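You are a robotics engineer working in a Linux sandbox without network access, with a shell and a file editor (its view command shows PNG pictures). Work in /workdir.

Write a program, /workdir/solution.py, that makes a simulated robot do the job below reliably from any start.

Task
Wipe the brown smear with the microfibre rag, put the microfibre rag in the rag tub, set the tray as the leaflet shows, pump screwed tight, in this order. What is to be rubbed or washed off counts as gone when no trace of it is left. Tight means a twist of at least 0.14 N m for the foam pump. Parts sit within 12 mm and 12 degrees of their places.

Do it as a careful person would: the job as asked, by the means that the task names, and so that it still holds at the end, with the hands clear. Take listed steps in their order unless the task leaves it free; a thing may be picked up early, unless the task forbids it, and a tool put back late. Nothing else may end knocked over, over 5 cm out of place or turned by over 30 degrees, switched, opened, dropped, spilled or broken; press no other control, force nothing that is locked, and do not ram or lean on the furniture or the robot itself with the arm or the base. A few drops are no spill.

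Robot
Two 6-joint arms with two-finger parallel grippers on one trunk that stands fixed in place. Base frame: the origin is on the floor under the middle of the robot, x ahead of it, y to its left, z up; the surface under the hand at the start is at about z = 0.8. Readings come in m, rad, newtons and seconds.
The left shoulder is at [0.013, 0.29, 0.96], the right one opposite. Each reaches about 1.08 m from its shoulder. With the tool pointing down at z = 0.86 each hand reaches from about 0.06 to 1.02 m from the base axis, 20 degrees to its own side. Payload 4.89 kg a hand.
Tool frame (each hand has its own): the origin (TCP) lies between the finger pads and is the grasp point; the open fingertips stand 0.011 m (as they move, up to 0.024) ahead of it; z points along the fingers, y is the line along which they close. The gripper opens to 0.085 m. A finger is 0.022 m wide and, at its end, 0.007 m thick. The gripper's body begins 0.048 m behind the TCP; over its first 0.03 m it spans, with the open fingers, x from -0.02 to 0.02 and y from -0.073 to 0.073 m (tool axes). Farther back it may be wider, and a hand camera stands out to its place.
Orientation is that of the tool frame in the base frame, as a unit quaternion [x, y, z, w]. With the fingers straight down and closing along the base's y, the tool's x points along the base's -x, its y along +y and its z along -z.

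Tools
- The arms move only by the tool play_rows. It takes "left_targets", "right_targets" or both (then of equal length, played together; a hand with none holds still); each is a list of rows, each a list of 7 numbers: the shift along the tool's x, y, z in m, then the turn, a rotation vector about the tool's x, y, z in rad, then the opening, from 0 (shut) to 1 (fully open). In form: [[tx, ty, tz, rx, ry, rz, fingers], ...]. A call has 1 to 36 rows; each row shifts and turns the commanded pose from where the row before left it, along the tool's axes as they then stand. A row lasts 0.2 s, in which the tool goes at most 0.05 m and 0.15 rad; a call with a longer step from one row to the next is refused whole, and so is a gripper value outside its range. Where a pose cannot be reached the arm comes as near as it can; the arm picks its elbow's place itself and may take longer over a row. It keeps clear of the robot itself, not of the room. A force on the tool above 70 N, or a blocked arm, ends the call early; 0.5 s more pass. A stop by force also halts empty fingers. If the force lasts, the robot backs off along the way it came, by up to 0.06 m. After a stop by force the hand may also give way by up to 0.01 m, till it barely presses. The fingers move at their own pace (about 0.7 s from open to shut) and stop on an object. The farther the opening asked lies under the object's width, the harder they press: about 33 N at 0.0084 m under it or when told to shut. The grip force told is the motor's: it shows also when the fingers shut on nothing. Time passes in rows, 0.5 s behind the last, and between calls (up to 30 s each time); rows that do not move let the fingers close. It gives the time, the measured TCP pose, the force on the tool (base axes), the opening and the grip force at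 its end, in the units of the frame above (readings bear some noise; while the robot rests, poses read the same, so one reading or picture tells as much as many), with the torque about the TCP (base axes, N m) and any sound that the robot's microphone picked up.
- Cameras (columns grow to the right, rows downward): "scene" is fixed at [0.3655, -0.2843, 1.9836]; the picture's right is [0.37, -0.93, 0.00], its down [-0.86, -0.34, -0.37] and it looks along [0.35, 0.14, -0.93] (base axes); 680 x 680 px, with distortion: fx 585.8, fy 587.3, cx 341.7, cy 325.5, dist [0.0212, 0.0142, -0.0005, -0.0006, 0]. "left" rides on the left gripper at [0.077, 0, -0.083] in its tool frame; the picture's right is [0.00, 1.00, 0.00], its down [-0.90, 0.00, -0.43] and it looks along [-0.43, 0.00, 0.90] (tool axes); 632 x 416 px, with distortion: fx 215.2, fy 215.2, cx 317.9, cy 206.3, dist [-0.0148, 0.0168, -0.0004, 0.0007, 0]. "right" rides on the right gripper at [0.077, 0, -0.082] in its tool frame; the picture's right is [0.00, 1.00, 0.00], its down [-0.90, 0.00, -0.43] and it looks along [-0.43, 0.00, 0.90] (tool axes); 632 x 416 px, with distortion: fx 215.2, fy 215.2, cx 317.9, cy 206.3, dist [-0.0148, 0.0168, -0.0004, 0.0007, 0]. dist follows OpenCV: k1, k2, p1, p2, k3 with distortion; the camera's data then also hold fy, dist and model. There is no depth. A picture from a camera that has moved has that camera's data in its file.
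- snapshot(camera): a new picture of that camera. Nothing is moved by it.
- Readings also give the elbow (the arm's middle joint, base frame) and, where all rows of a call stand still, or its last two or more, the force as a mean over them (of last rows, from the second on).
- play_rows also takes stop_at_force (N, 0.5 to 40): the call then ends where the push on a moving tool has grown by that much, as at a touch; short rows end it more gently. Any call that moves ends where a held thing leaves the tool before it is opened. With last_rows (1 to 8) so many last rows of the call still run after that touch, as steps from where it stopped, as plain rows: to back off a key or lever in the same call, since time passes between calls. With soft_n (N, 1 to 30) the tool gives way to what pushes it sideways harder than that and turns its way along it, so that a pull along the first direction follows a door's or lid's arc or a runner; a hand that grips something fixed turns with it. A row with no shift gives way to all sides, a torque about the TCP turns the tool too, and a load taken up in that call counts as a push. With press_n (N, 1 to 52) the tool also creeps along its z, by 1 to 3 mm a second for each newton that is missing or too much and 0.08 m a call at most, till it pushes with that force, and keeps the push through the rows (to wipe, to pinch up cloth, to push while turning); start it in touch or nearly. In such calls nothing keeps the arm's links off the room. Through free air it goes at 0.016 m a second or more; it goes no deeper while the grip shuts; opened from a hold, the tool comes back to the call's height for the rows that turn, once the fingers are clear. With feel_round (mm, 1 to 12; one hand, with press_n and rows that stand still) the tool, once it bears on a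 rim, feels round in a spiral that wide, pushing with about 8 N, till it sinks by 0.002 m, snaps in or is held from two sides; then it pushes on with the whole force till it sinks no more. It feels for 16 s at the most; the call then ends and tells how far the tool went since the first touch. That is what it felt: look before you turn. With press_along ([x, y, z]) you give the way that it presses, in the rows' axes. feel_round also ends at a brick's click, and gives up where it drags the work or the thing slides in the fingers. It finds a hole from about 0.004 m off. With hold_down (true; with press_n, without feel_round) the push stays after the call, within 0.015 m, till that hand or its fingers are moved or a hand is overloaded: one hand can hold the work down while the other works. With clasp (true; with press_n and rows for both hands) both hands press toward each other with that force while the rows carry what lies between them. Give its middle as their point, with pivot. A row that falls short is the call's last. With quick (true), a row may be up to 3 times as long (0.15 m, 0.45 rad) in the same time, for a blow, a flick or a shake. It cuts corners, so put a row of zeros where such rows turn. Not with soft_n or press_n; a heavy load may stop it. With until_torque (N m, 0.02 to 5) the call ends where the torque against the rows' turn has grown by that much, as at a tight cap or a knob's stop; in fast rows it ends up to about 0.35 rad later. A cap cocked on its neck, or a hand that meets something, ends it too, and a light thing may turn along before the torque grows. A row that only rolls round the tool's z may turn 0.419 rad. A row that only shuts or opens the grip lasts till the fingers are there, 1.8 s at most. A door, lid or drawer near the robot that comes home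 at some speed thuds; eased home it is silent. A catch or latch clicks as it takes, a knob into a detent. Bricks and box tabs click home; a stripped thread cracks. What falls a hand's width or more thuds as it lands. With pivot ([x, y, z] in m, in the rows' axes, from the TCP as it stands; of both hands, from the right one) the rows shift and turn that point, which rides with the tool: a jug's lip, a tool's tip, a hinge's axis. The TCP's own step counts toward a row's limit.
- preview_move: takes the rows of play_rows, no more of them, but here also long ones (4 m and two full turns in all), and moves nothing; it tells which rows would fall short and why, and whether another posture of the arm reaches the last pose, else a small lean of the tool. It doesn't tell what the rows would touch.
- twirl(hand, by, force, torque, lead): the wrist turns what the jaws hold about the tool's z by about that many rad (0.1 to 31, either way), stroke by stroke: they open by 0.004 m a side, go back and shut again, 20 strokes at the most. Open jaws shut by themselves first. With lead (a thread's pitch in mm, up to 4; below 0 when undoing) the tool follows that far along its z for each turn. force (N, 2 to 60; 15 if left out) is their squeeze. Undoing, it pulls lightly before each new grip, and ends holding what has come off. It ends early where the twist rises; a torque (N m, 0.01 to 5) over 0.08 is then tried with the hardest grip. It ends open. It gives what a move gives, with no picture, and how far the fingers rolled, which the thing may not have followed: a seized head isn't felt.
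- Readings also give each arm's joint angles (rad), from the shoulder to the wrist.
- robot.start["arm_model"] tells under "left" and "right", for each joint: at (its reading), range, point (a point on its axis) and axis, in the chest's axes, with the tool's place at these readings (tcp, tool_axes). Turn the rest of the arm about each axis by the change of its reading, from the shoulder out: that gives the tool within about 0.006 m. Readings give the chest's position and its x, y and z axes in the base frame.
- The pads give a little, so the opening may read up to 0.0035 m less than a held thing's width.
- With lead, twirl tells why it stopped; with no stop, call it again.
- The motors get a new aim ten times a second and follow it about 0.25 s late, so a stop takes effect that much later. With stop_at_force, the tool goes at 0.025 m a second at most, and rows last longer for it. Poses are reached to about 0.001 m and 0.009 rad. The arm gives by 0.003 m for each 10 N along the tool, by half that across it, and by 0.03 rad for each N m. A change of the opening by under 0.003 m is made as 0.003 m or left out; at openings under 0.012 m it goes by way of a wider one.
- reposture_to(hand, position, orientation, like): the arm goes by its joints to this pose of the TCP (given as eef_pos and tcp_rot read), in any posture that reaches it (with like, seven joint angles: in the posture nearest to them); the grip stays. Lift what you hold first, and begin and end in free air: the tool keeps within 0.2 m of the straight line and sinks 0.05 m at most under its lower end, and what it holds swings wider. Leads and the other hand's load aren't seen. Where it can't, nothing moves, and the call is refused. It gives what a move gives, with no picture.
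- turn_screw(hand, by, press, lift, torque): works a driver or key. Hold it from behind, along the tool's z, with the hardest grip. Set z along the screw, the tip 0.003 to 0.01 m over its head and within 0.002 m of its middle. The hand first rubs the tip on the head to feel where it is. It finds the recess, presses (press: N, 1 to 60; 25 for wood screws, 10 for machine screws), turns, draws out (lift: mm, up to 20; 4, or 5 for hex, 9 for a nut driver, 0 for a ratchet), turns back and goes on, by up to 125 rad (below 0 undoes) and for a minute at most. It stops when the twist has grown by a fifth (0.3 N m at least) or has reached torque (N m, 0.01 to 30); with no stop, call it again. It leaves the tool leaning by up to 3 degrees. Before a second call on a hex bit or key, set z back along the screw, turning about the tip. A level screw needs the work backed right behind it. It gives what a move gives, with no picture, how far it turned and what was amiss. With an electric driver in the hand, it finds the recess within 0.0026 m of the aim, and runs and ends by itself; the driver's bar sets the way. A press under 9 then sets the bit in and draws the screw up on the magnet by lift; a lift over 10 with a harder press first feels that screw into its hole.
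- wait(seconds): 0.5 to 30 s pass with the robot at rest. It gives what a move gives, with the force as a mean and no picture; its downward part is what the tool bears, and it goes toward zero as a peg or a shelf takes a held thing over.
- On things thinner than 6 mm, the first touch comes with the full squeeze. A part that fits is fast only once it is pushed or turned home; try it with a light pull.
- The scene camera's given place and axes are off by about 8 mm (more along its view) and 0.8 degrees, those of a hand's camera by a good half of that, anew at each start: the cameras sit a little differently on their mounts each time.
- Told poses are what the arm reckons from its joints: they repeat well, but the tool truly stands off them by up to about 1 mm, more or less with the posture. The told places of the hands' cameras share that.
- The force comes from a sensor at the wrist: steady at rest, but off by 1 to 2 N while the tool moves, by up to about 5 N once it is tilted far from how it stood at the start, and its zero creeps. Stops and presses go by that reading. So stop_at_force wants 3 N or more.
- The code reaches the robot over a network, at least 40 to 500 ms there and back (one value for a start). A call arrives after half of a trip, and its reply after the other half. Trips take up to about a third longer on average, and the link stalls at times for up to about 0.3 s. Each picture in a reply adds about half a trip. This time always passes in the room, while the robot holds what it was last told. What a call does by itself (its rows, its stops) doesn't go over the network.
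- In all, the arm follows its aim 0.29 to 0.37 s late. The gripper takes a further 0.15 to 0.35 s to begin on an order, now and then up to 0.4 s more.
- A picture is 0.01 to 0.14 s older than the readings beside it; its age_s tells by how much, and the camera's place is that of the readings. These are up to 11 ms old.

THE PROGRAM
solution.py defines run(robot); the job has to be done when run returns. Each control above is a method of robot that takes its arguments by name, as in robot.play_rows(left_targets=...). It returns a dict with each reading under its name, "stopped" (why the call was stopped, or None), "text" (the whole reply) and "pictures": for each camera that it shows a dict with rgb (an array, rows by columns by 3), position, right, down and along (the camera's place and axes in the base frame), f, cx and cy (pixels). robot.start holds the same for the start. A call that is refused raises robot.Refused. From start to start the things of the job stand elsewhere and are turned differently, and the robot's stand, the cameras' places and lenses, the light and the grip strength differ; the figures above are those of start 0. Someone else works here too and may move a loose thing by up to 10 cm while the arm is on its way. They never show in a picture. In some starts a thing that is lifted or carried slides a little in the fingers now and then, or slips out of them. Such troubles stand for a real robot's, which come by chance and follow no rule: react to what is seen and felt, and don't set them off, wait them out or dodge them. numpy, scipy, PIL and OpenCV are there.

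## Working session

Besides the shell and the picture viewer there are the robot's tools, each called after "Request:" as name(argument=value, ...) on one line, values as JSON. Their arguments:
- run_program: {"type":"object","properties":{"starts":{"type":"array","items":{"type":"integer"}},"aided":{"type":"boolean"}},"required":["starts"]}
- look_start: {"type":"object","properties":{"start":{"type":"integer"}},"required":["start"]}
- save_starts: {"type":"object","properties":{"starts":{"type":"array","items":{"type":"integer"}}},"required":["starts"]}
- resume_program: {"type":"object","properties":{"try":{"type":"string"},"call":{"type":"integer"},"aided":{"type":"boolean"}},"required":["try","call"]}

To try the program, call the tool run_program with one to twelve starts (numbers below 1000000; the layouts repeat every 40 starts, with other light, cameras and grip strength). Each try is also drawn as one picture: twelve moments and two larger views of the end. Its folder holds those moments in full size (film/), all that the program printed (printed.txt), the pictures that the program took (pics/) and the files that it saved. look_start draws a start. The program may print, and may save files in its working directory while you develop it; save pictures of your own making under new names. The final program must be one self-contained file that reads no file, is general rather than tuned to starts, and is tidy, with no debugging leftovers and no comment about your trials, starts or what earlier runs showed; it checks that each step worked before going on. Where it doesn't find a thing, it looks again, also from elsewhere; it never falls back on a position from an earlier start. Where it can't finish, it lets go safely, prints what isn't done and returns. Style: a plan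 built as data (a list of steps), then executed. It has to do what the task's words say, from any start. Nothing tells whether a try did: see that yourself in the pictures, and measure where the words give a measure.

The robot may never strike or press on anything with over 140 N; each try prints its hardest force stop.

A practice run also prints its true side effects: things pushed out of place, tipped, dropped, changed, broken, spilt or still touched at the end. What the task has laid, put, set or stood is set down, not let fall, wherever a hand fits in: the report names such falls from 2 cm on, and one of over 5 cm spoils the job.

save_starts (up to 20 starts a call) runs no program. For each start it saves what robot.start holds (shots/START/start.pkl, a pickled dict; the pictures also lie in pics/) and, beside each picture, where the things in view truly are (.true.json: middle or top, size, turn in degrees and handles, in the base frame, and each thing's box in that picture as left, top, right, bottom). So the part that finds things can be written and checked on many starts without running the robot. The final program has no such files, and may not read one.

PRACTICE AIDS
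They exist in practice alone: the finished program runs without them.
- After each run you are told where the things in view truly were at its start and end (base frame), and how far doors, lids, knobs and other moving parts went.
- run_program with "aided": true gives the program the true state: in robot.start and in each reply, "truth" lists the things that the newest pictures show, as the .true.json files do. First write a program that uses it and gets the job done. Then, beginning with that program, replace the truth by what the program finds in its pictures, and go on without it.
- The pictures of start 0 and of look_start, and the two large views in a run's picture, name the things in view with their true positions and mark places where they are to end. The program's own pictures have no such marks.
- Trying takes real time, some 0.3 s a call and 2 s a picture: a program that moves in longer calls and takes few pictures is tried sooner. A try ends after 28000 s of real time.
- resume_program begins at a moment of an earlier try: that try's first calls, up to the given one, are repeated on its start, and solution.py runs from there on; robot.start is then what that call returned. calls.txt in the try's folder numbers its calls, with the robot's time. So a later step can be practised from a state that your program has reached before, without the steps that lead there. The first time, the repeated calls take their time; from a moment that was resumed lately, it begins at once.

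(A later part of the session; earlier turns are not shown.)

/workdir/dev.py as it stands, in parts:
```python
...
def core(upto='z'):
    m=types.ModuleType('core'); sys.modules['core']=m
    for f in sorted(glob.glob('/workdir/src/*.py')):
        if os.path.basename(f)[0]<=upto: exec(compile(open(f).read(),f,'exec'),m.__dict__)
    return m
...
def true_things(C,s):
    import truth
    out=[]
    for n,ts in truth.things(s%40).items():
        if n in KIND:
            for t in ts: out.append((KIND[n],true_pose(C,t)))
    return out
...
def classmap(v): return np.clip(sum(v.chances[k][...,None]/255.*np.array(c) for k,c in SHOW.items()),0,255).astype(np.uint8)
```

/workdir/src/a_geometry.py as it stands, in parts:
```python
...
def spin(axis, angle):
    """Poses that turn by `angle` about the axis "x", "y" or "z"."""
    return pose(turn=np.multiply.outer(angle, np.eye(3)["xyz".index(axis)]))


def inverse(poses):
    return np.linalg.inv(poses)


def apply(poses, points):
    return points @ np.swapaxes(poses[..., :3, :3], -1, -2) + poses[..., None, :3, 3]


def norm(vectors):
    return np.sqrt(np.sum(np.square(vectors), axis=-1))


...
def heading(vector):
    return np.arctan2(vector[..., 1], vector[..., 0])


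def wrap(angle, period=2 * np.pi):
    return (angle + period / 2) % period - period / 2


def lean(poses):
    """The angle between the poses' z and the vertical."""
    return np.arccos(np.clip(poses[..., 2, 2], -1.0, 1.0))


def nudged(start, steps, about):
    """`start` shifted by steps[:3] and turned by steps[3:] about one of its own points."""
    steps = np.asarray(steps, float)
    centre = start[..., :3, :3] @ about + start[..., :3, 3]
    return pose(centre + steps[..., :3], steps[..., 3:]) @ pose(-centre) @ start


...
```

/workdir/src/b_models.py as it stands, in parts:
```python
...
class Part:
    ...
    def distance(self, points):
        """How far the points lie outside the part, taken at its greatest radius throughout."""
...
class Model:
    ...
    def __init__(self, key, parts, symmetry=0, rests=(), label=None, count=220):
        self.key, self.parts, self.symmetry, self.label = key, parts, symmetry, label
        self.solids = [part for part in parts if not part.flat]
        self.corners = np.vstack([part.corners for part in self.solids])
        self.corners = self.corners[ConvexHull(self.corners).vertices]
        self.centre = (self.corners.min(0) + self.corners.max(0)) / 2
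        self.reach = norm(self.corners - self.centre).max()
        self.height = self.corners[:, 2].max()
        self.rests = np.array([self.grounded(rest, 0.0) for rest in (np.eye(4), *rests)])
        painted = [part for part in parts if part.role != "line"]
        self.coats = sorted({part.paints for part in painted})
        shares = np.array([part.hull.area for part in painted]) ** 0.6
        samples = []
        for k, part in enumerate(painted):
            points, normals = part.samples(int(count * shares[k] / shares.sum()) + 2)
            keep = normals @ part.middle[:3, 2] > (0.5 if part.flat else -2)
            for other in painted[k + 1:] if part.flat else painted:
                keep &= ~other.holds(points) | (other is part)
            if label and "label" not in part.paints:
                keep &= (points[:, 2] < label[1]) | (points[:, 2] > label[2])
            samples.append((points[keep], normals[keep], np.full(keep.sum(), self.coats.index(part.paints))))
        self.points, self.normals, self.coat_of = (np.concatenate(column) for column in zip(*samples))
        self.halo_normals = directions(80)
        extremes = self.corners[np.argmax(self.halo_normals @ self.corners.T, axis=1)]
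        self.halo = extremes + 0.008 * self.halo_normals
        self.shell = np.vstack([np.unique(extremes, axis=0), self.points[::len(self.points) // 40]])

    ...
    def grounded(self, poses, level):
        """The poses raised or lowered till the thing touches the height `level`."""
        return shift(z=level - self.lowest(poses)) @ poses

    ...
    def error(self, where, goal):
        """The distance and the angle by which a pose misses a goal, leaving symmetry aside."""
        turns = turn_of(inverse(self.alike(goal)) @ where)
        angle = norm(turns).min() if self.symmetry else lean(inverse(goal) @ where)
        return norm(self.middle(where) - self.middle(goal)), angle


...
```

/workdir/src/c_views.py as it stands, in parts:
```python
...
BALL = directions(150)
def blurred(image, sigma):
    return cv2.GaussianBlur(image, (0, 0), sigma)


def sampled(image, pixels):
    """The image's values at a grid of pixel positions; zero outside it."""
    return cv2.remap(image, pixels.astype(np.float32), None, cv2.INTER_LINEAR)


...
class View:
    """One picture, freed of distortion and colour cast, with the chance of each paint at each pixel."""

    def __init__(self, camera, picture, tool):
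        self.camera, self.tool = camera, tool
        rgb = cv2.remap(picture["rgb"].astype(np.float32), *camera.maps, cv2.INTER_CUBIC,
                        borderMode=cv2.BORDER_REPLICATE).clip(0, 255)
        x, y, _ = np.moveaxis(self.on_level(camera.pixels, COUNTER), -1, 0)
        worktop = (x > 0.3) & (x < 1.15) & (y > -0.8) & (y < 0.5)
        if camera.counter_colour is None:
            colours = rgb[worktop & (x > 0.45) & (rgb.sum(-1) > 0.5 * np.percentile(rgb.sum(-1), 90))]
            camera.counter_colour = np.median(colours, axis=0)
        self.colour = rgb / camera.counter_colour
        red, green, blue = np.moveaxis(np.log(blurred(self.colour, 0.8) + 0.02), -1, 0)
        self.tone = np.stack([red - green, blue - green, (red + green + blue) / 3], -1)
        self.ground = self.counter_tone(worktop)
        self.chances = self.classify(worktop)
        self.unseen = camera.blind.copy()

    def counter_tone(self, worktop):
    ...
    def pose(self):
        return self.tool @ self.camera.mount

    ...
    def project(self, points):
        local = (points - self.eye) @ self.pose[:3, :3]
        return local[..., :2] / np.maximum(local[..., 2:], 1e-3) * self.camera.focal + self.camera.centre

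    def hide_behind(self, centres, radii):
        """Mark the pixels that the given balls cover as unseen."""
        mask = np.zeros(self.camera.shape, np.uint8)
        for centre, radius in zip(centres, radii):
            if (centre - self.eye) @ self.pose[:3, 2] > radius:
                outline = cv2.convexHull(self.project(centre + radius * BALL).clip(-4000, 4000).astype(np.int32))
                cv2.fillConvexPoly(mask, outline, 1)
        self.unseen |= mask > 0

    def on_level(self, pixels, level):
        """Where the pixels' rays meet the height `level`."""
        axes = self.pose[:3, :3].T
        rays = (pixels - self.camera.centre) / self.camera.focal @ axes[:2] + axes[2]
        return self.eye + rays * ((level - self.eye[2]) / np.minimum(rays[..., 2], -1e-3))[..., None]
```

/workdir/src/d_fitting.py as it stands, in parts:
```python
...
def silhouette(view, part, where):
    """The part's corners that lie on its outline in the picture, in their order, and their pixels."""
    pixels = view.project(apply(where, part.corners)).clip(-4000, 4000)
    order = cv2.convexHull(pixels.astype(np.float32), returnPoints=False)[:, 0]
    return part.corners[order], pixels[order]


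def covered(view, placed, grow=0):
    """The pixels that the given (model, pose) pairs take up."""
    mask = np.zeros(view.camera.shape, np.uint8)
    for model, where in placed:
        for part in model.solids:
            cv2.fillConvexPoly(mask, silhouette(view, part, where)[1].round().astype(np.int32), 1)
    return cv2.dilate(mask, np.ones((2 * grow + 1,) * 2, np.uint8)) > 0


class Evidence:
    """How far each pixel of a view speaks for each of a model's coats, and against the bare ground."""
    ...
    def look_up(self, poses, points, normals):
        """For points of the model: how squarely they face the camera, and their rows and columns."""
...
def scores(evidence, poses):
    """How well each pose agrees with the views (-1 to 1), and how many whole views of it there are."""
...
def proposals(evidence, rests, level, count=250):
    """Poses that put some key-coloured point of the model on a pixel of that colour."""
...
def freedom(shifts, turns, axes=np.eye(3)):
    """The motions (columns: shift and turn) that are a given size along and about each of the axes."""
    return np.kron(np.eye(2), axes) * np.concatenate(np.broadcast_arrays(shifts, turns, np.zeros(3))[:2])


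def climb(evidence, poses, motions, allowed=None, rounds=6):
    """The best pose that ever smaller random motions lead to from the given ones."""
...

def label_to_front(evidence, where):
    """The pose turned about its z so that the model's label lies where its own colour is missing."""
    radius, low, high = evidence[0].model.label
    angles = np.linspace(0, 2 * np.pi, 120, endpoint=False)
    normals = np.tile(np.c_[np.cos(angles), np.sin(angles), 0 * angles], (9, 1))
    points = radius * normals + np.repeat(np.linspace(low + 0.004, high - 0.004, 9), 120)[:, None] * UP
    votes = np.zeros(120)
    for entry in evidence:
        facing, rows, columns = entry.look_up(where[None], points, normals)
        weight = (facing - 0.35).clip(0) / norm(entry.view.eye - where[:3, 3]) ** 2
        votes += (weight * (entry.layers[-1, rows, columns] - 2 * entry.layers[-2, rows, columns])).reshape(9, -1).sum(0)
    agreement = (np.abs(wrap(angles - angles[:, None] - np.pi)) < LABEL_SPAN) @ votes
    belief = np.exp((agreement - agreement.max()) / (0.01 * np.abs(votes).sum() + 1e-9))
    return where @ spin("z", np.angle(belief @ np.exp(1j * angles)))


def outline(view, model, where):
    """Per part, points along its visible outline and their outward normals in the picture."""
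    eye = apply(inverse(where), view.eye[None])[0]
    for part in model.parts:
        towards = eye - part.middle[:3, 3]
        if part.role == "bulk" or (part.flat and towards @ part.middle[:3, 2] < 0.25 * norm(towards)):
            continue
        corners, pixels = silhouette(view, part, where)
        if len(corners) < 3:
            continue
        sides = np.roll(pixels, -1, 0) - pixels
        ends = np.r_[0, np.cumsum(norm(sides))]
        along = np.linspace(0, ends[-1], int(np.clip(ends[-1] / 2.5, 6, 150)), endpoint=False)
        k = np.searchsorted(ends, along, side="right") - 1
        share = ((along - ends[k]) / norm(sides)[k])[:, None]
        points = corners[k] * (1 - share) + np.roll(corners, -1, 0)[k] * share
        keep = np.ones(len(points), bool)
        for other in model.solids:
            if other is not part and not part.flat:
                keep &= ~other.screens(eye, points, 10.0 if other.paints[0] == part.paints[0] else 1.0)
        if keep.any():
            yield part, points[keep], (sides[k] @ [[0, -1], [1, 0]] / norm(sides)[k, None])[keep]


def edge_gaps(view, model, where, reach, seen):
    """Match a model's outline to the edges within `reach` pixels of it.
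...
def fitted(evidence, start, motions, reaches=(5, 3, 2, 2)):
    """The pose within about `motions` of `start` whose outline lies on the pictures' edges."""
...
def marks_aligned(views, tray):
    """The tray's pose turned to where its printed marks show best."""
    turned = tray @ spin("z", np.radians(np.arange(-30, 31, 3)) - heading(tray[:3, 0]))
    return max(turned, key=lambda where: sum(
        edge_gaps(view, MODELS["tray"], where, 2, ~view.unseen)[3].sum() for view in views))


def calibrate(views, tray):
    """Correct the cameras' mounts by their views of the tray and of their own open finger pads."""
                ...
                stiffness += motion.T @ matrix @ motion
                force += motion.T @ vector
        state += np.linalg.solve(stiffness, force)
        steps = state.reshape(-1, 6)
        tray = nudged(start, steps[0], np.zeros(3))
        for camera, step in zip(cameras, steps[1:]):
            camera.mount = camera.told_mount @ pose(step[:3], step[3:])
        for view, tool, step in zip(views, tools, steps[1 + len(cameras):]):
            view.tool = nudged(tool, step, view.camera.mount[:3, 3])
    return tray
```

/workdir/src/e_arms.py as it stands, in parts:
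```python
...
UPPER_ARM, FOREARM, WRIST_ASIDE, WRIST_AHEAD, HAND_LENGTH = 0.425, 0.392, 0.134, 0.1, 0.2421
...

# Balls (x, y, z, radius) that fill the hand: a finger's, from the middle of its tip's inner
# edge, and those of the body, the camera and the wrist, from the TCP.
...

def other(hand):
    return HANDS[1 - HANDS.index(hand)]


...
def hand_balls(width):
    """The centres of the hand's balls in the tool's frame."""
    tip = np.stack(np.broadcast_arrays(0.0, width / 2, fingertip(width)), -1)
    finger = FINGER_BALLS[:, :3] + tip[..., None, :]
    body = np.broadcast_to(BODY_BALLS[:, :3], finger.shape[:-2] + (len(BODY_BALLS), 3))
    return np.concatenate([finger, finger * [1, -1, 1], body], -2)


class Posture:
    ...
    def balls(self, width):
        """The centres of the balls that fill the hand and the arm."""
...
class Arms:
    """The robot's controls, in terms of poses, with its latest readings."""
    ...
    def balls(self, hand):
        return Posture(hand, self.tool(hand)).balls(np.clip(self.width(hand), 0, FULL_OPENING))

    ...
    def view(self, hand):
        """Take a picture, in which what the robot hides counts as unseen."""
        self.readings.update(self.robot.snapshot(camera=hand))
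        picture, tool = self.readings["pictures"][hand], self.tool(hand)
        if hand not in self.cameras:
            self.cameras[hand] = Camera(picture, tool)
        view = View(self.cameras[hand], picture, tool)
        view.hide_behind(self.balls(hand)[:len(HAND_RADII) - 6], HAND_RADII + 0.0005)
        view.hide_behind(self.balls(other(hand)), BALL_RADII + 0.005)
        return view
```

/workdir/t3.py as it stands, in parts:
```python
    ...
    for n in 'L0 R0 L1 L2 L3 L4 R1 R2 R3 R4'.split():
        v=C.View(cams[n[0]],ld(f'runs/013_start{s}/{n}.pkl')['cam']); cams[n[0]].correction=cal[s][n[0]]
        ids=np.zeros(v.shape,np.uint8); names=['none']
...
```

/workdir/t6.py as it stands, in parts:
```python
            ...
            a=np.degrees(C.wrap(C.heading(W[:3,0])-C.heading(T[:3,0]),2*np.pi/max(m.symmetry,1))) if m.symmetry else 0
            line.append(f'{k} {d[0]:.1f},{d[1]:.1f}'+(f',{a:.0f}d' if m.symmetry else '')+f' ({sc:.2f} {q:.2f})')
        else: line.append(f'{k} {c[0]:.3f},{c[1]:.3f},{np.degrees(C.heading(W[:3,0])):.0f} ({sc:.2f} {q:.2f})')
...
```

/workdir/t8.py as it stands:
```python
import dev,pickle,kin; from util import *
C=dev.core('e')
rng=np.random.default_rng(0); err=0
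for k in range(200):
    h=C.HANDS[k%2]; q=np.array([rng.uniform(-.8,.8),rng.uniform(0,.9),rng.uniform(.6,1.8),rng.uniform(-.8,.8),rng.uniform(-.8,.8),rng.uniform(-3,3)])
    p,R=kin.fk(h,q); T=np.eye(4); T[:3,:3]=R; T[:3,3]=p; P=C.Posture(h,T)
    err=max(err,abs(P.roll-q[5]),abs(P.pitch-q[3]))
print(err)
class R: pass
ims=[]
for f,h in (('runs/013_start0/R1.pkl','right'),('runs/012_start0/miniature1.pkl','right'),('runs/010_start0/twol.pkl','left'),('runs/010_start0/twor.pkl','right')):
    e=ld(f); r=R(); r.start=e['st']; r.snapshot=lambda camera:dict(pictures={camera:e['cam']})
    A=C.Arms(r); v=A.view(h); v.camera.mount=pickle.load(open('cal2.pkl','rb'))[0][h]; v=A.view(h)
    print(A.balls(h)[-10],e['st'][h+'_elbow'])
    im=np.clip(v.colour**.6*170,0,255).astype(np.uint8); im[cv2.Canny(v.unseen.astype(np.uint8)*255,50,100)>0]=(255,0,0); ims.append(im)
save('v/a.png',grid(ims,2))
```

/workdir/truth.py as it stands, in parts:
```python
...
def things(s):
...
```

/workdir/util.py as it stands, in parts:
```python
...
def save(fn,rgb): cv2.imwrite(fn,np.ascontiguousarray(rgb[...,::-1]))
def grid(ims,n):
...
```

View /workdir/v/a.png

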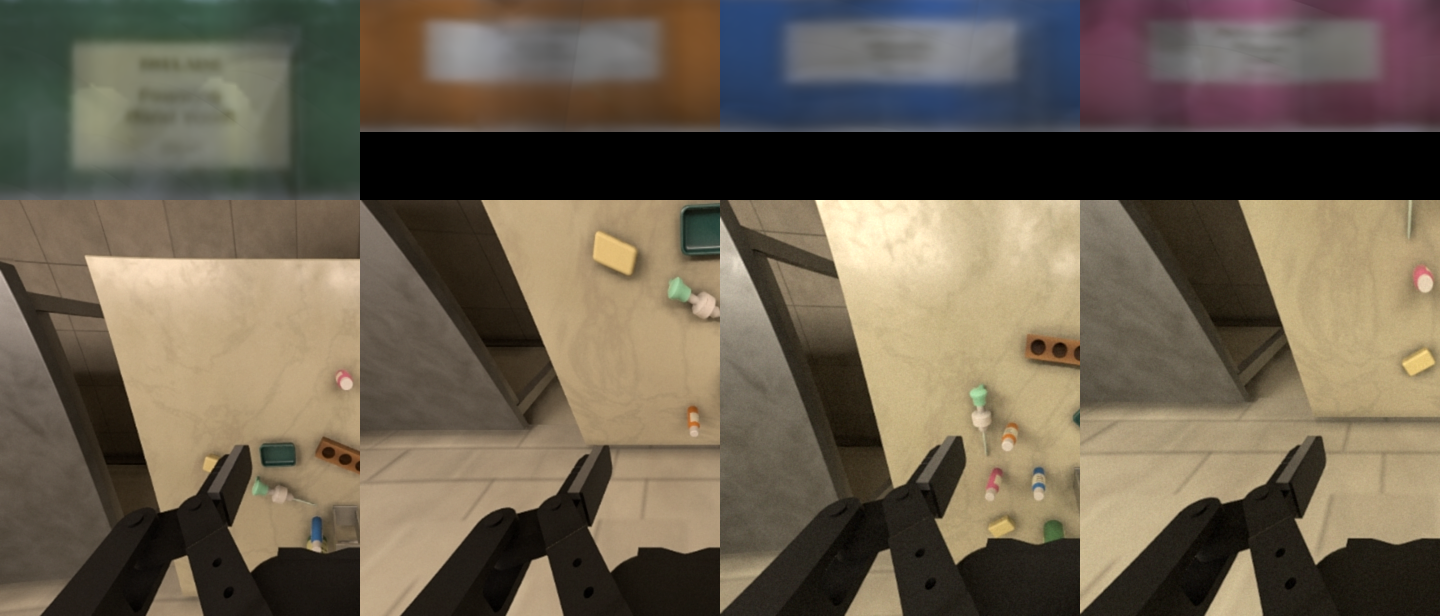

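```bash
cd /workdir; sed -i 's|self.points\[::len(self.points) // 40\]|self.points[::len(self.points) // 40 + 1]|' src/b_models.py; python t8.py
```

```text
4.440892098500626e-16
[ 0.2348 -0.5002  1.339 ] [0.2382, -0.494, 1.3389]
[ 0.0069 -0.4052  1.3814] [0.009, -0.3979, 1.381]
[0.3959 0.281  1.1802] [0.3931, 0.2741, 1.18]
[ 0.3431 -0.3672  1.2725] [0.3421, -0.36, 1.272]
```

View /workdir/v/a.png

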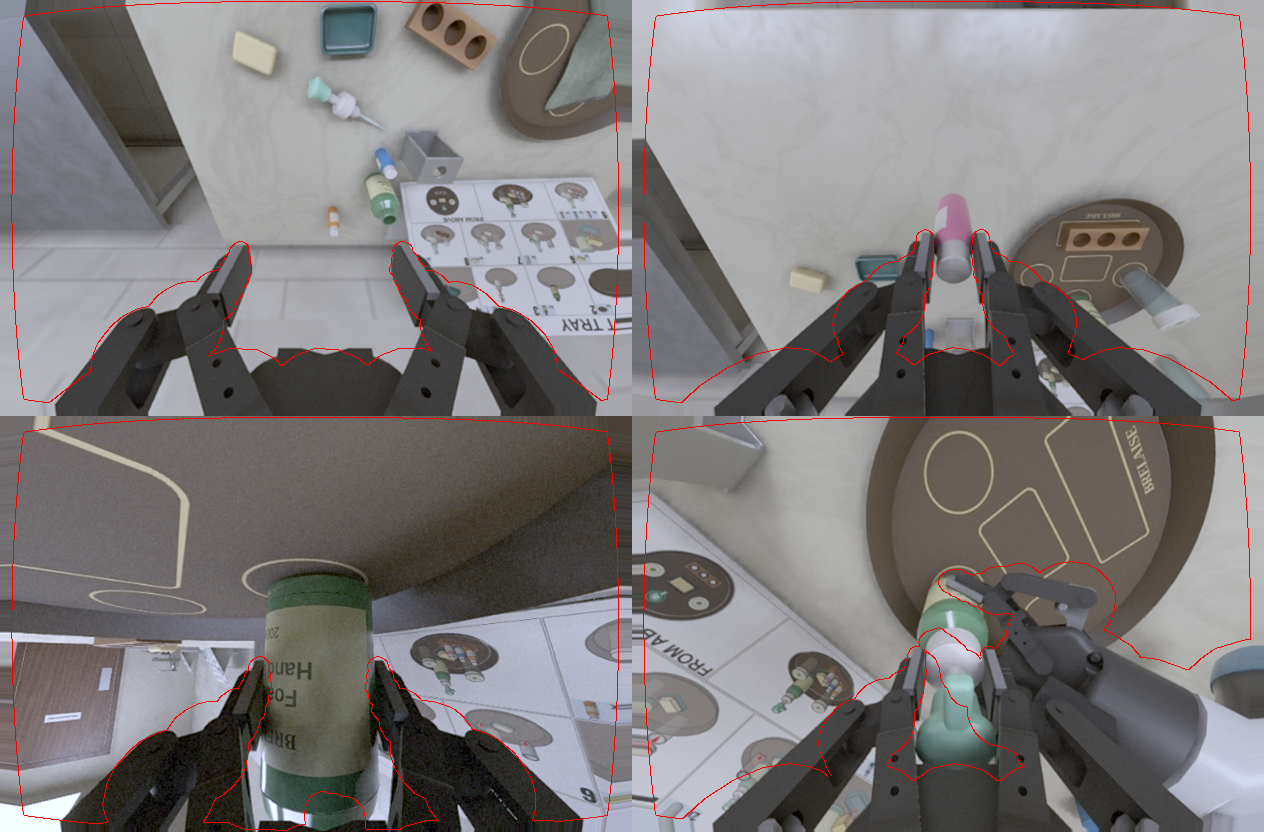

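```bash
cd /workdir; python - <<'E'
p='src/e_arms.py'; s=open(p).read()
i=s.index('# Balls (x, y, z'); j=s.index('def other(')
s=s[:i]+'''# Balls that fill the hand: x, y, z, radius, and the share of a fingertip's place that they add.
FINGER_BALLS = np.array(
    [(x, .004, z, .0045, 1) for x in (-.0068, 0, .0068) for z in (-.0042, -.012, -.02)]
    + [(x * side, y, z, r, share) for side in (-1, 1) for x, y, z, r, share in (
        (.004, .008, -.03, .008, 1), (.004, .016, -.048, .014, 1), (.012, .01, -.058, .009, .5),
        (.004, .041, -.061, .014, .5))]
    + [(0, .027, -.069, .022, 0), (0, .053, -.069, .022, 0)])
BODY_BALLS = np.array([(0, 0, -.069, .022), (.082, 0, -.094, .027), (.05, 0, -.11, .022), (0, 0, -.1, .043),
                       (0, 0, -.145, .043), (0, 0, -.19, .043), (0, 0, -HAND_LENGTH, .058)])
ARM_RADII = np.repeat([0.062, 0.055, 0.055, 0.05], [4, 7, 2, 1])
BALL_RADII = np.concatenate([FINGER_BALLS[:, 3], FINGER_BALLS[:, 3], BODY_BALLS[:, 3], ARM_RADII])
IN_OWN_PICTURE = slice(2 * len(FINGER_BALLS) + 1)


'''+s[j:]
s=s.replace("finger = FINGER_BALLS[:, :3] + tip[..., None, :]","finger = FINGER_BALLS[:, :3] + FINGER_BALLS[:, 4:] * tip[..., None, :]")
i=s.index('        view = View(self.cameras[hand]')
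s=s[:i]+'''        return View(self.cameras[hand], picture, tool, np.vstack([
            np.c_[self.balls(hand), BALL_RADII][IN_OWN_PICTURE],
            np.c_[self.balls(other(hand)), BALL_RADII + 0.005]]))
'''
open(p,'w').write(s)

p='src/c_views.py'; s=open(p).read()
s=s.replace('''    def __init__(self, camera, picture, tool):
        self.camera, self.tool = camera, tool
''','''    def __init__(self, camera, picture, tool, robot):
        self.camera, self.tool, self.robot = camera, tool, robot
''')
s=s.replace('''        self.unseen = camera.blind.copy()
''','''        self.mask_robot()

    def mask_robot(self):
        """Count the pixels that the robot's balls (x, y, z, radius) cover as unseen."""
        mask = self.camera.blind.astype(np.uint8)
        for *centre, radius in self.robot:
            if (centre - self.eye) @ self.pose[:3, 2] > radius:
                pixels = self.project(centre + radius * BALL).clip(-4000, 4000).round().astype(np.int32)
                cv2.fillConvexPoly(mask, cv2.convexHull(pixels), 1)
        self.unseen = mask > 0
''')
i=s.index('    def hide_behind'); j=s.index('    def on_level')
s=s[:i]+s[j:]
open(p,'w').write(s)

p='src/d_fitting.py'; s=open(p).read()
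s=s.replace('''    """The pixels that the given (model, pose) pairs take up."""
    mask = np.zeros(view.camera.shape, np.uint8)
    for model, where in placed:
        for part in model.solids:
            cv2.fillConvexPoly(mask, silhouette(view, part, where)[1].round().astype(np.int32), 1)
''','''    """The pixels that the given (part, pose) pairs take up."""
    mask = np.zeros(view.camera.shape, np.uint8)
    for part, where in placed:
        cv2.fillConvexPoly(mask, silhouette(view, part, where)[1].round().astype(np.int32), 1)
''')
s=s.replace('def covered(view, placed, grow=0):','def covered(view, placed, grow=1):')
i=s.index('def label_to_front'); j=s.index('def outline(')
s=s[:i]+'''ROUND = np.linspace(0, 2 * np.pi, 180, endpoint=False)


def label_votes(evidence, where):
    """For each angle round a labelled thing, how far a view shows label there and not its own colour."""
    radius, low, high = evidence.model.label
    normals = np.tile(np.c_[np.cos(ROUND), np.sin(ROUND), 0 * ROUND], (9, 1))
    heights = np.repeat(np.linspace(low + 0.004, high - 0.004, 9), len(ROUND))
    facing, rows, columns = evidence.look_up(where[None], radius * normals + heights[:, None] * UP, normals)
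    votes = (facing - 0.3).clip(0) * (evidence.layers[-1, rows, columns] - 2 * evidence.layers[-2, rows, columns])
    return votes.reshape(9, -1).mean(0) * (0.2 / norm(evidence.view.eye - where[:3, 3])) ** 2


def label_turn(votes):
    """The turn about z that brings a model's label to where it was seen, and the doubt in that angle."""
    agreement = (np.abs(wrap(ROUND - ROUND[:, None] - np.pi)) < LABEL_SPAN) @ votes
    belief = np.exp((agreement - agreement.max()) / 0.25)
    mean = belief @ np.exp(1j * ROUND) / belief.sum()
    return np.angle(mean), np.sqrt(2 * abs(1 - abs(mean)))


'''+s[j:]
s=s.replace('''            view.tool = nudged(tool, step, view.camera.mount[:3, 3])
''','''            view.tool = nudged(tool, step, view.camera.mount[:3, 3])
            view.mask_robot()
''')
open(p,'w').write(s)
E
cat > src/f_scene.py <<'E'


# ------------------------------------------------------------------ the scene

FAR = 0.04
GRID_STEP = 0.003
GRID = np.stack([*np.meshgrid(np.arange(0.15, 1.4, GRID_STEP), np.arange(-1.05, 0.85, GRID_STEP), indexing="ij")], -1)


class Thing:
    """A thing of the job: where it is believed to be, and what is known of its label.

    It is `lost` when a picture has shown that it is no longer there.
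    """

    def __init__(self, name, kind):
        self.name, self.model = name, MODELS[kind]
        self.pose, self.lost = None, True
        self.views, self.riders = [], []
        self.votes = np.zeros(len(ROUND))

    def __str__(self):
        return "the " + self.name

    @property
    def middle(self):
        return self.model.middle(self.pose)

    @property
    def upright(self):
        return lean(self.pose) < 0.01

    def move_to(self, where):
        """Believe the thing, with all that rides on it, to have been moved to a new pose."""
        for rider in self.riders:
            rider.move_to(where @ inverse(self.pose) @ rider.pose)
        self.pose, self.lost, self.views = where, False, []

    def read_label(self, evidence):
        self.votes = self.votes + sum(label_votes(entry, self.pose) for entry in evidence)
        steps = int(round(label_turn(self.votes)[0] / ROUND[1]))
        self.pose, self.votes = self.pose @ spin("z", steps * ROUND[1]), np.roll(self.votes, -steps)


class Scene:
    """All that is known of the counter and the things on it."""

    def __init__(self, kinds):
        self.things = {name: Thing(name, kind) for name, kind in kinds.items()}
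        self.low, self.high = np.array([0.2, -1.0]), np.array([1.2, 0.5])

    def __getitem__(self, name):
        return self.things[name]

    def known(self, but=()):
        return [thing for thing in self.things.values() if thing.pose is not None and thing not in but]

    def gaps(self, centres, radii, but=()):
        """For each set of balls, how far it stays from the counter, the walls and each thing."""
        found = [centres[..., 2] - COUNTER, self.high[0] - centres[..., 0], self.high[1] - centres[..., 1]]
        found = [(gap - radii).min(-1) for gap in found]
        for thing in self.known(but):
            gap = np.broadcast_to(radii + FAR, centres.shape[:-1]).copy()
            near = norm(centres - thing.middle) < thing.model.reach + gap
            local = apply(inverse(thing.pose), centres[near])
            gap[near] = np.min([part.distance(local) for part in thing.model.solids], axis=0)
            found.append((gap - radii).min(-1))
        return np.stack(found, -1).clip(max=FAR)

    def level_at(self, point):
        """The height of the counter or the tray's floor under a point."""
        tray = self["tray"].pose
        return COUNTER + TRAY_FLOOR * (tray is not None and 0.01 < norm(point - tray[:3, 3]) < 0.16)

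    def plan_view(self, views, picture, level=COUNTER, but=None):
        """The mean over the views of `picture(view)` at the grid's points, where it is seen."""
        points = np.concatenate([GRID, np.full(GRID.shape[:2] + (1,), level)], -1)
        screens = [] if but is None else [(part, thing.pose) for thing in self.known(but) for part in thing.model.solids]
        total, weight = 0.0, 1e-3
        for view in views:
            pixels = view.project(points)
            seen = sampled((~(view.unseen | covered(view, screens, 3))).astype(np.float32), pixels) > 0.99
            seen = seen / norm(points - view.eye) ** 3
            total, weight = total + seen * sampled(picture(view), pixels), weight + seen
        return total / weight, weight > 0.1

    def patch_of(self, views, paints, level, but):
        """The grid's points in the largest patch that has these paints."""
        chance = self.plan_view(views, lambda view: view.chance(paints), level, but)[0]
        inside = (chance > 0.4) & np.all((GRID > self.low + 0.02) & (GRID < self.high - 0.02), -1)
        inside = cv2.morphologyEx(inside.astype(np.uint8), cv2.MORPH_OPEN, np.ones((3, 3)))
        count, patches = cv2.connectedComponents(cv2.dilate(inside, np.ones((5, 5))))
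        sizes = np.bincount(patches[inside > 0], minlength=count + 1)
        return GRID[(patches == sizes.argmax()) & (inside > 0)]

    def measure_counter(self, views):
        """Find the counter's four edges; walls stand at the far one and the left one."""
        rises = np.zeros((2,) + GRID.shape[:2])
        for view in views:
            light, seen = self.plan_view([view], lambda view: np.ascontiguousarray(view.tone[..., 2]))
            seen = cv2.erode(seen.astype(np.uint8), np.ones((5, 5)))
            rises += seen * np.clip(np.gradient(blurred(light, 1.0)), -0.04, 0.04)
        for axis, places, splits in ((0, GRID[:, 0, 0], (0.5, 1.0)), (1, GRID[0, :, 1], (-0.6, 0.45))):
            rise = rises[axis].sum(1 - axis)
            self.low[axis] = places[np.argmax(rise * (places < splits[0]))]
            self.high[axis] = places[np.argmin(rise * (places > splits[1]))]

    def evidence(self, thing, views, anywhere=False):
        """The views' evidence of a thing, less what other things would hide of it there, or anywhere."""
        def hides(part, where, eye):
            middle = (where @ part.middle)[:3, 3]
            return anywhere or (norm(middle - eye) < norm(thing.middle - eye)
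                                and apply(where, part.corners)[:, 2].max() > thing.middle[2])

        parts = [(part, rival.pose) for rival in self.known([thing, self["tray"]]) if not rival.lost
                 for part in rival.model.solids]
        return [Evidence(view, thing.model, covered(view, [entry for entry in parts if hides(*entry, view.eye)]))
                for view in views]

    def search(self, thing, views, within=np.inf, rests=slice(1)):
        """Look for a thing in the views, within a distance of where it was. Gives its pose and score."""
        model, evidence = thing.model, self.evidence(thing, views, anywhere=True)

        def allowed(poses):
            middles = model.middle(poses)[:, :2]
            fit = np.all((middles > self.low) & (middles < self.high), -1)
            if thing.name == "leaflet":
                fit &= poses[:, 0, 0] > 0.85
            return fit if thing.pose is None else fit & (norm(middles - thing.middle[:2]) < within)

        poses = np.concatenate([proposals(entry, model.rests[rests], COUNTER, 2400 // len(views))
                                for entry in evidence])
        poses = poses[allowed(poses)][::1 + allowed(poses).sum() // 800]
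        if not len(poses):
            return None, -1.0
        size = 0.004 + 0.08 * model.reach
        where = climb(evidence, poses, freedom([size, size, 0], [0, 0, 0.3]), allowed)
        where = model.grounded(where, self.level_at(model.middle(where) * [1, 1, 0] + (COUNTER + 0.01) * UP))
        return where, scores(evidence, where[None])[0][0]

    def refit(self, thing, views):
        """Sharpen a thing's pose by its outline, sliding and turning it on what it rests on."""
        model, evidence = thing.model, self.evidence(thing, views)
        turn = 0.2 * (model.symmetry > 0 and not model.label or not thing.upright)
        reaches = (10, 7, 5, 3, 2, 2) if model.reach > 0.1 else (5, 3, 2, 2)
        thing.pose = fitted(evidence, thing.pose, freedom([0.005, 0.005, 0], [0, 0, turn]), reaches)
        if model.label:
            thing.read_label(evidence)
E
cat > dev2.py <<'E'
import dev,pickle,time,sys,truth; from util import *
C=dev.core(); S=(0,2,3,5,12,17,21,22,27,29,32,39)
KINDS={'tray':'tray','leaflet':'leaflet','tub':'tub','stand':'stand','bottle':'bottle','block':'block','dish':'dish','soap':'soap','pump':'pump','orange':'orange','blue':'blue','pink':'pink','g1':'glass','g2':'glass','c1':'cover','c2':'cover'}
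class Rb: pass
def survey(s,names='L0 R0 L1 L2 R1 R2 L3 L4 R3 R4'.split()):
    out=[]; cams={}
    for n in names:
        e=ld(f'runs/013_start{s}/{n}.pkl'); h='left' if n[0]=='L' else 'right'; r=Rb(); r.start=e['st']; r.snapshot=lambda camera:dict(pictures={camera:e['cam']})
        A=C.Arms(r); A.cameras=cams; v=A.view(h); v.name=n; out.append(v)
    return out
def over(v,placed,k=2,reach=3):
    im=cv2.resize(np.clip(v.colour**.7*170,0,255).astype(np.uint8),None,fx=k,fy=k,interpolation=cv2.INTER_CUBIC)
    for m,W in placed:
        P,g,gap,tr=C.edge_gaps(v,m,W,reach,~v.unseen)
        for a,b,t in zip(v.project(P),gap,tr): cv2.circle(im,tuple(((a+.5)*k-.5).round().clip(-9,9999).astype(int)),1,(0,0,255) if t<.2 else (0,255,0) if abs(b)<.5 else (255,0,0),-1)
    return im
def diff(t,tt):
    k=[k for k,m in C.MODELS.items() if m is t.model][0]; m=t.model; ts=[T for j,T in tt if j==k]; c=t.middle
    if not ts: return f'{c[0]:.3f},{c[1]:.3f},{np.degrees(C.heading(t.pose[:3,0])):.0f}'
    T=min(ts,key=lambda T:C.norm(m.middle(T)-c)); d=(c-m.middle(T))*1000
    return f'{d[0]:.1f},{d[1]:.1f}'+(f',{d[2]:.1f}' if abs(d[2])>1.2 else '')+(f',{np.degrees(m.error(t.pose,T)[1]):.0f}d' if m.symmetry else '')
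E
cat > t9.py <<'E'
from dev2 import *
ims=[]
for s in (eval(sys.argv[1]) if len(sys.argv)>1 else S):
    vs=survey(s); sc=C.Scene(KINDS); tt=dev.true_things(C,s); t0=time.time()
    tray=sc['tray']; tray.move_to(sc.search(tray,vs[:6])[0]); sc.refit(tray,vs[:6]); tray.pose=C.marks_aligned(vs[6:],tray.pose); a=diff(tray,tt)
    tray.pose=C.calibrate(vs,tray.pose); t1=time.time(); sc.measure_counter(vs[:6]); sm=np.array(truth.things(s)['brown smear'][0]['centre'][:2])
    line=[f'tray {a} > {diff(tray,tt)}',f'edges {(sc.low-sm).round(3)} {(sc.high-sm).round(3)}']; t2=time.time()
    for t in list(sc.things.values())[1:]:
        W,score=sc.search(t,vs,rests=slice(None) if t.name=='pump' else slice(1))
        if W is None: line.append(t.name+' none'); continue
        t.move_to(W); sc.refit(t,vs); line.append(f'{t.name} {diff(t,tt)} ({score:.2f}'+(f' ±{np.degrees(C.label_turn(t.votes)[1]):.0f}' if t.model.label else '')+')')
    print(s,np.diff([t0,t1,t2,time.time()]).round(1),'|'.join(line),flush=True)
    if len(ims)<4: ims+=[over(v,[(t.model,t.pose) for t in sc.known()])[:620] for v in vs if v.name in('R2',)]
save('v/a.png',grid(ims,1))
E
python t9.py
```

```text
0 [ 1.4  0.2 10.6] tray 3.4,-4.2,1d > -0.4,-0.1,0d|edges [-0.36  -0.984] [0.501 0.414]|leaflet 1.095,-0.259,16 (0.46)|tub -0.1,1.0,0d (0.94)|stand 0.873,-0.389,-174 (0.15)|bottle -0.0,0.2,15d (0.59 ±20)|block -0.8,-0.0,0d (0.57)|dish -1.0,0.4,0d (0.81)|soap -1.2,-0.3,0d (0.79)|pump -1.3,0.4,0d (0.72)|orange -0.9,-1.4,66d (0.47 ±40)|blue -0.7,-0.3,5d (0.70 ±18)|pink -0.3,-0.2,2d (0.40 ±5)|g1 -0.3,1.0 (0.48)|g2 -0.8,-0.0 (0.47)|c1 -0.1,-0.4 (0.77)|c2 -0.4,0.2 (0.73)
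2 [ 1.4  0.1 10.4] tray 3.2,-2.0,3d > 0.6,-0.4,0d|edges [-0.355 -0.986] [0.503 0.415]|leaflet 0.975,-0.130,-9 (0.49)|tub 0.7,0.7,0d (0.89)|stand 1.131,-0.287,-75 (0.35)|bottle -0.3,-0.2,25d (0.58 ±26)|block -0.5,-0.7,0d (0.36)|dish 0.7,0.1,6d (0.38)|soap -0.9,0.1,1d (0.84)|pump 1.2,-1.6,3d (0.62)|orange -0.6,-0.5,8d (0.37 ±7)|blue -0.8,-0.7,4d (0.62 ±25)|pink -0.1,-1.3,28d (0.65 ±38)|g1 -0.3,0.6 (0.50)|g2 -0.6,0.6 (0.42)|c1 -0.7,0.2 (0.77)|c2 -0.2,-0.3 (0.75)
3 [ 1.4  0.1 10.5] tray -0.4,-9.6,6d > 0.1,-0.4,0d|edges [-0.36  -0.984] [0.504 0.414]|leaflet 1.092,0.016,14 (0.42)|tub 1.0,1.2,0d (0.94)|stand 0.665,0.423,88 (0.29)|bottle -1.3,-0.8,33d (0.55 ±35)|block 0.1,-0.8,0d (0.42)|dish -1.2,-2.0,0d (0.73)|soap -1.0,0.2,3d (0.84)|pump -0.9,-2.1,2.9,8d (0.57)|orange -0.5,-0.9,7d (0.56 ±4)|blue -0.7,-0.4,33d (0.63 ±21)|pink -0.7,-0.5,3d (0.67 ±9)|g1 1.0,0.4 (0.49)|g2 2.2,0.1 (0.48)|c1 0.3,-0.9 (0.79)|c2 0.6,-0.9 (0.75)
5 [ 1.5  0.1 10.5] tray 1.4,0.8,1d > 0.2,0.0,0d|edges [-0.317 -0.98 ] [0.502 0.412]|leaflet 0.957,-0.131,2 (0.41)|tub -0.3,-0.3,0d (0.86)|stand 0.774,-0.335,120 (-0.04)|bottle -0.1,0.8,8d (0.69 ±7)|block 0.6,-0.1,0d (0.24)|dish -1.7,-1.7,2d (0.66)|soap -1.2,-0.0,1d (0.79)|pump 1.1,-0.5,0d (0.36)|orange -0.7,-0.9,10d (0.46 ±11)|blue -0.6,-0.3,28d (0.49 ±23)|pink -1.3,-0.3,4d (0.65 ±24)|g1 -0.0,0.3 (0.35)|g2 -1.4,-0.5 (0.38)|c1 0.4,-0.9 (0.69)|c2 -0.0,-0.7 (0.63)
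12 [ 1.5  0.1 10.4] tray 2.7,-0.2,2d > 1.1,-0.2,0d|edges [-0.32  -0.985] [0.505 0.413]|leaflet 0.968,-0.072,4 (0.46)|tub 1.4,1.1,0d (0.92)|stand 1.080,-0.285,112 (0.31)|bottle -0.9,-3.9,5d (0.70 ±29)|block 0.0,-0.5,0d (0.24)|dish -0.9,2.4,0d (0.88)|soap 0.1,1.1,2d (0.84)|pump 4.8,0.5,-10.5,68d (0.38)|orange -0.1,-0.2,29d (0.42 ±18)|blue 0.1,-0.1,26d (0.53 ±17)|pink -0.3,-0.3,7d (0.39 ±43)|g1 0.3,0.5 (0.44)|g2 0.5,-0.0 (0.38)|c1 -0.0,0.1 (0.75)|c2 0.2,-0.1 (0.74)
17 [ 1.4  0.1 10.7] tray 6.4,1.2,2d > 0.7,-0.5,0d|edges [-0.326 -0.984] [0.502 0.411]|leaflet 1.017,-0.222,22 (0.45)|tub -0.9,0.5,0d (0.93)|stand 0.761,0.369,-109 (0.34)|bottle 0.1,-0.7,6d (0.48 ±25)|block -0.9,-0.0,0d (0.56)|dish -0.5,-0.5,1d (0.67)|soap -1.4,-1.1,3d (0.90)|pump 223.3,133.7,-18.7,109d (0.38)|orange -0.5,-0.5,5d (0.58 ±5)|blue -0.5,0.0,16d (0.53 ±35)|pink -0.5,-1.4,33d (0.39 ±46)|g1 -0.6,0.6 (0.52)|g2 0.2,-0.1 (0.49)|c1 0.1,-0.0 (0.80)|c2 -0.6,-0.8 (0.78)
21 [ 1.4  0.1 10.8] tray -1.7,2.2,1d > 0.7,0.3,0d|edges [-0.323 -0.983] [0.505 0.415]|leaflet 1.023,-0.152,22 (0.50)|tub 1.6,1.1,0d (0.90)|stand 0.773,-0.331,115 (0.16)|bottle -0.4,0.3,4d (0.71 ±6)|block -0.1,1.5,0d (0.41)|dish -0.8,1.7,0d (0.78)|soap 0.5,1.0,2d (0.76)|pump -0.4,-0.6,42d (0.63)|orange -0.2,0.9,11d (0.46 ±4)|blue -0.1,0.8,8d (0.62 ±20)|pink -0.1,1.2,16d (0.72 ±29)|g1 54.5,-451.3 (0.72)|g2 0.1,0.9 (0.45)|c1 0.3,-0.0 (0.77)|c2 0.1,0.6 (0.78)
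22 [ 1.4  0.1 10.4] tray -0.8,-0.6,0d > -0.1,-1.0,0d|edges [-0.36  -0.985] [0.501 0.41 ]|leaflet 1.059,-0.206,14 (0.51)|tub -0.3,-0.2,0d (0.85)|stand 0.656,0.441,103 (0.29)|bottle -1.0,-1.6,93d (0.54 ±22)|block -0.4,-0.6,0d (0.41)|dish 11.0,7.9,42d (0.92)|soap -1.5,-1.0,1d (0.68)|pump 10.3,4.5,-15.1,168d (0.28)|orange -1.7,-1.5,10d (0.40 ±6)|blue -1.4,-1.1,0d (0.56 ±13)|pink -1.2,-0.9,13d (0.55 ±13)|g1 -0.9,0.1 (0.66)|g2 -0.5,-0.4 (0.57)|c1 -0.8,-0.9 (0.78)|c2 -1.5,-1.9 (0.71)
27 [ 1.5  0.1 11.6] tray -1.5,-1.4,1d > 0.3,-0.4,0d|edges [-0.353 -0.985] [0.502 0.416]|leaflet 0.983,-0.304,15 (0.50)|tub 0.6,1.2,0d (0.90)|stand 0.774,-0.436,170 (0.32)|bottle -1.4,-2.6,2d (0.54 ±50)|block -0.4,-0.3,0d (0.17)|dish -2.1,-1.1,0d (0.71)|soap -2.4,-0.2,2d (0.80)|pump 13.9,-2.1,-6.1,174d (0.50)|orange -0.5,-1.1,11d (0.46 ±5)|blue -0.8,0.2,6d (0.60 ±6)|pink -1.4,-0.1,9d (0.67 ±26)|g1 0.9,-0.1 (0.50)|g2 -0.1,0.0 (0.49)|c1 -0.1,0.2 (0.81)|c2 -0.0,-0.1 (0.77)
29 [ 1.5  0.2 10.8] tray 3.0,2.5,1d > 0.1,0.3,0d|edges [-0.355 -0.986] [0.503 0.412]|leaflet 1.026,-0.128,4 (0.45)|tub 0.5,0.4,0d (0.94)|stand 0.379,-0.800,-3 (0.12)|bottle 0.2,-0.3,11d (0.60 ±5)|block 0.5,0.2,0d (0.31)|dish -0.5,1.2,4d (0.76)|soap -0.6,-0.2,2d (0.73)|pump -1.2,-1.6,0d (0.68)|orange 0.4,-0.3,31d (0.38 ±27)|blue -0.6,-0.6,8d (0.65 ±17)|pink -0.1,0.0,49d (0.72 ±42)|g1 0.1,-0.2 (0.46)|g2 -0.0,0.3 (0.41)|c1 -0.0,-0.8 (0.73)|c2 0.5,-0.6 (0.73)
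32 [ 1.5  0.1 11. ] tray -3.6,4.4,1d > -0.3,-0.1,0d|edges [-0.365 -0.985] [0.502 0.413]|leaflet 1.135,-0.067,-28 (0.45)|tub 0.4,0.5,0d (0.91)|stand 0.916,-0.291,51 (0.17)|bottle -0.3,-0.7,0d (0.74 ±10)|block -0.9,-0.0,0d (0.48)|dish -2.2,2.0,1d (0.79)|soap -3.1,-1.3,1d (0.54)|pump -2.4,-1.1,2.9,180d (0.60)|orange -1.2,-0.2,0d (0.39 ±13)|blue -1.6,-0.6,2d (0.63 ±6)|pink -0.5,-0.7,12d (0.44 ±11)|g1 -0.0,0.3 (0.54)|g2 -0.5,0.5 (0.34)|c1 -0.7,-0.3 (0.80)|c2 -0.3,-1.6 (0.71)
39 [ 1.4  0.1 10.7] tray 2.5,-2.4,2d > -0.0,0.5,0d|edges [-0.363 -0.983] [0.501 0.412]|leaflet 1.094,-0.191,17 (0.43)|tub -0.1,0.3,0d (0.85)|stand 0.873,-0.335,-175 (0.25)|bottle 0.3,-0.7,4d (0.70 ±5)|block -0.8,0.0,0d (0.57)|dish -1.0,-0.6,0d (0.81)|soap -1.7,0.4,1d (0.66)|pump 8.1,-7.5,-6.1,179d (0.69)|orange -0.2,0.5,61d (0.42 ±28)|blue -1.1,-0.1,9d (0.64 ±6)|pink -0.4,0.3,3d (0.49 ±13)|g1 -0.4,0.5 (0.56)|g2 -0.9,0.6 (0.67)|c1 0.2,-0.1 (0.77)|c2 -0.9,-0.1 (0.76)
```

```bash
cd /workdir; cat > t8.py <<'E'
from dev2 import *
ims=[]
for s in (0,5,22,32):
    vs=survey(s,'L0 R0 L2 R1 R2'.split())
    for v in vs[2:]: ims.append(dev.classmap(v)[40:370,60:560])
save('v/a.png',grid(ims,3))
E
python t8.py
```

```text
(no output)
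```

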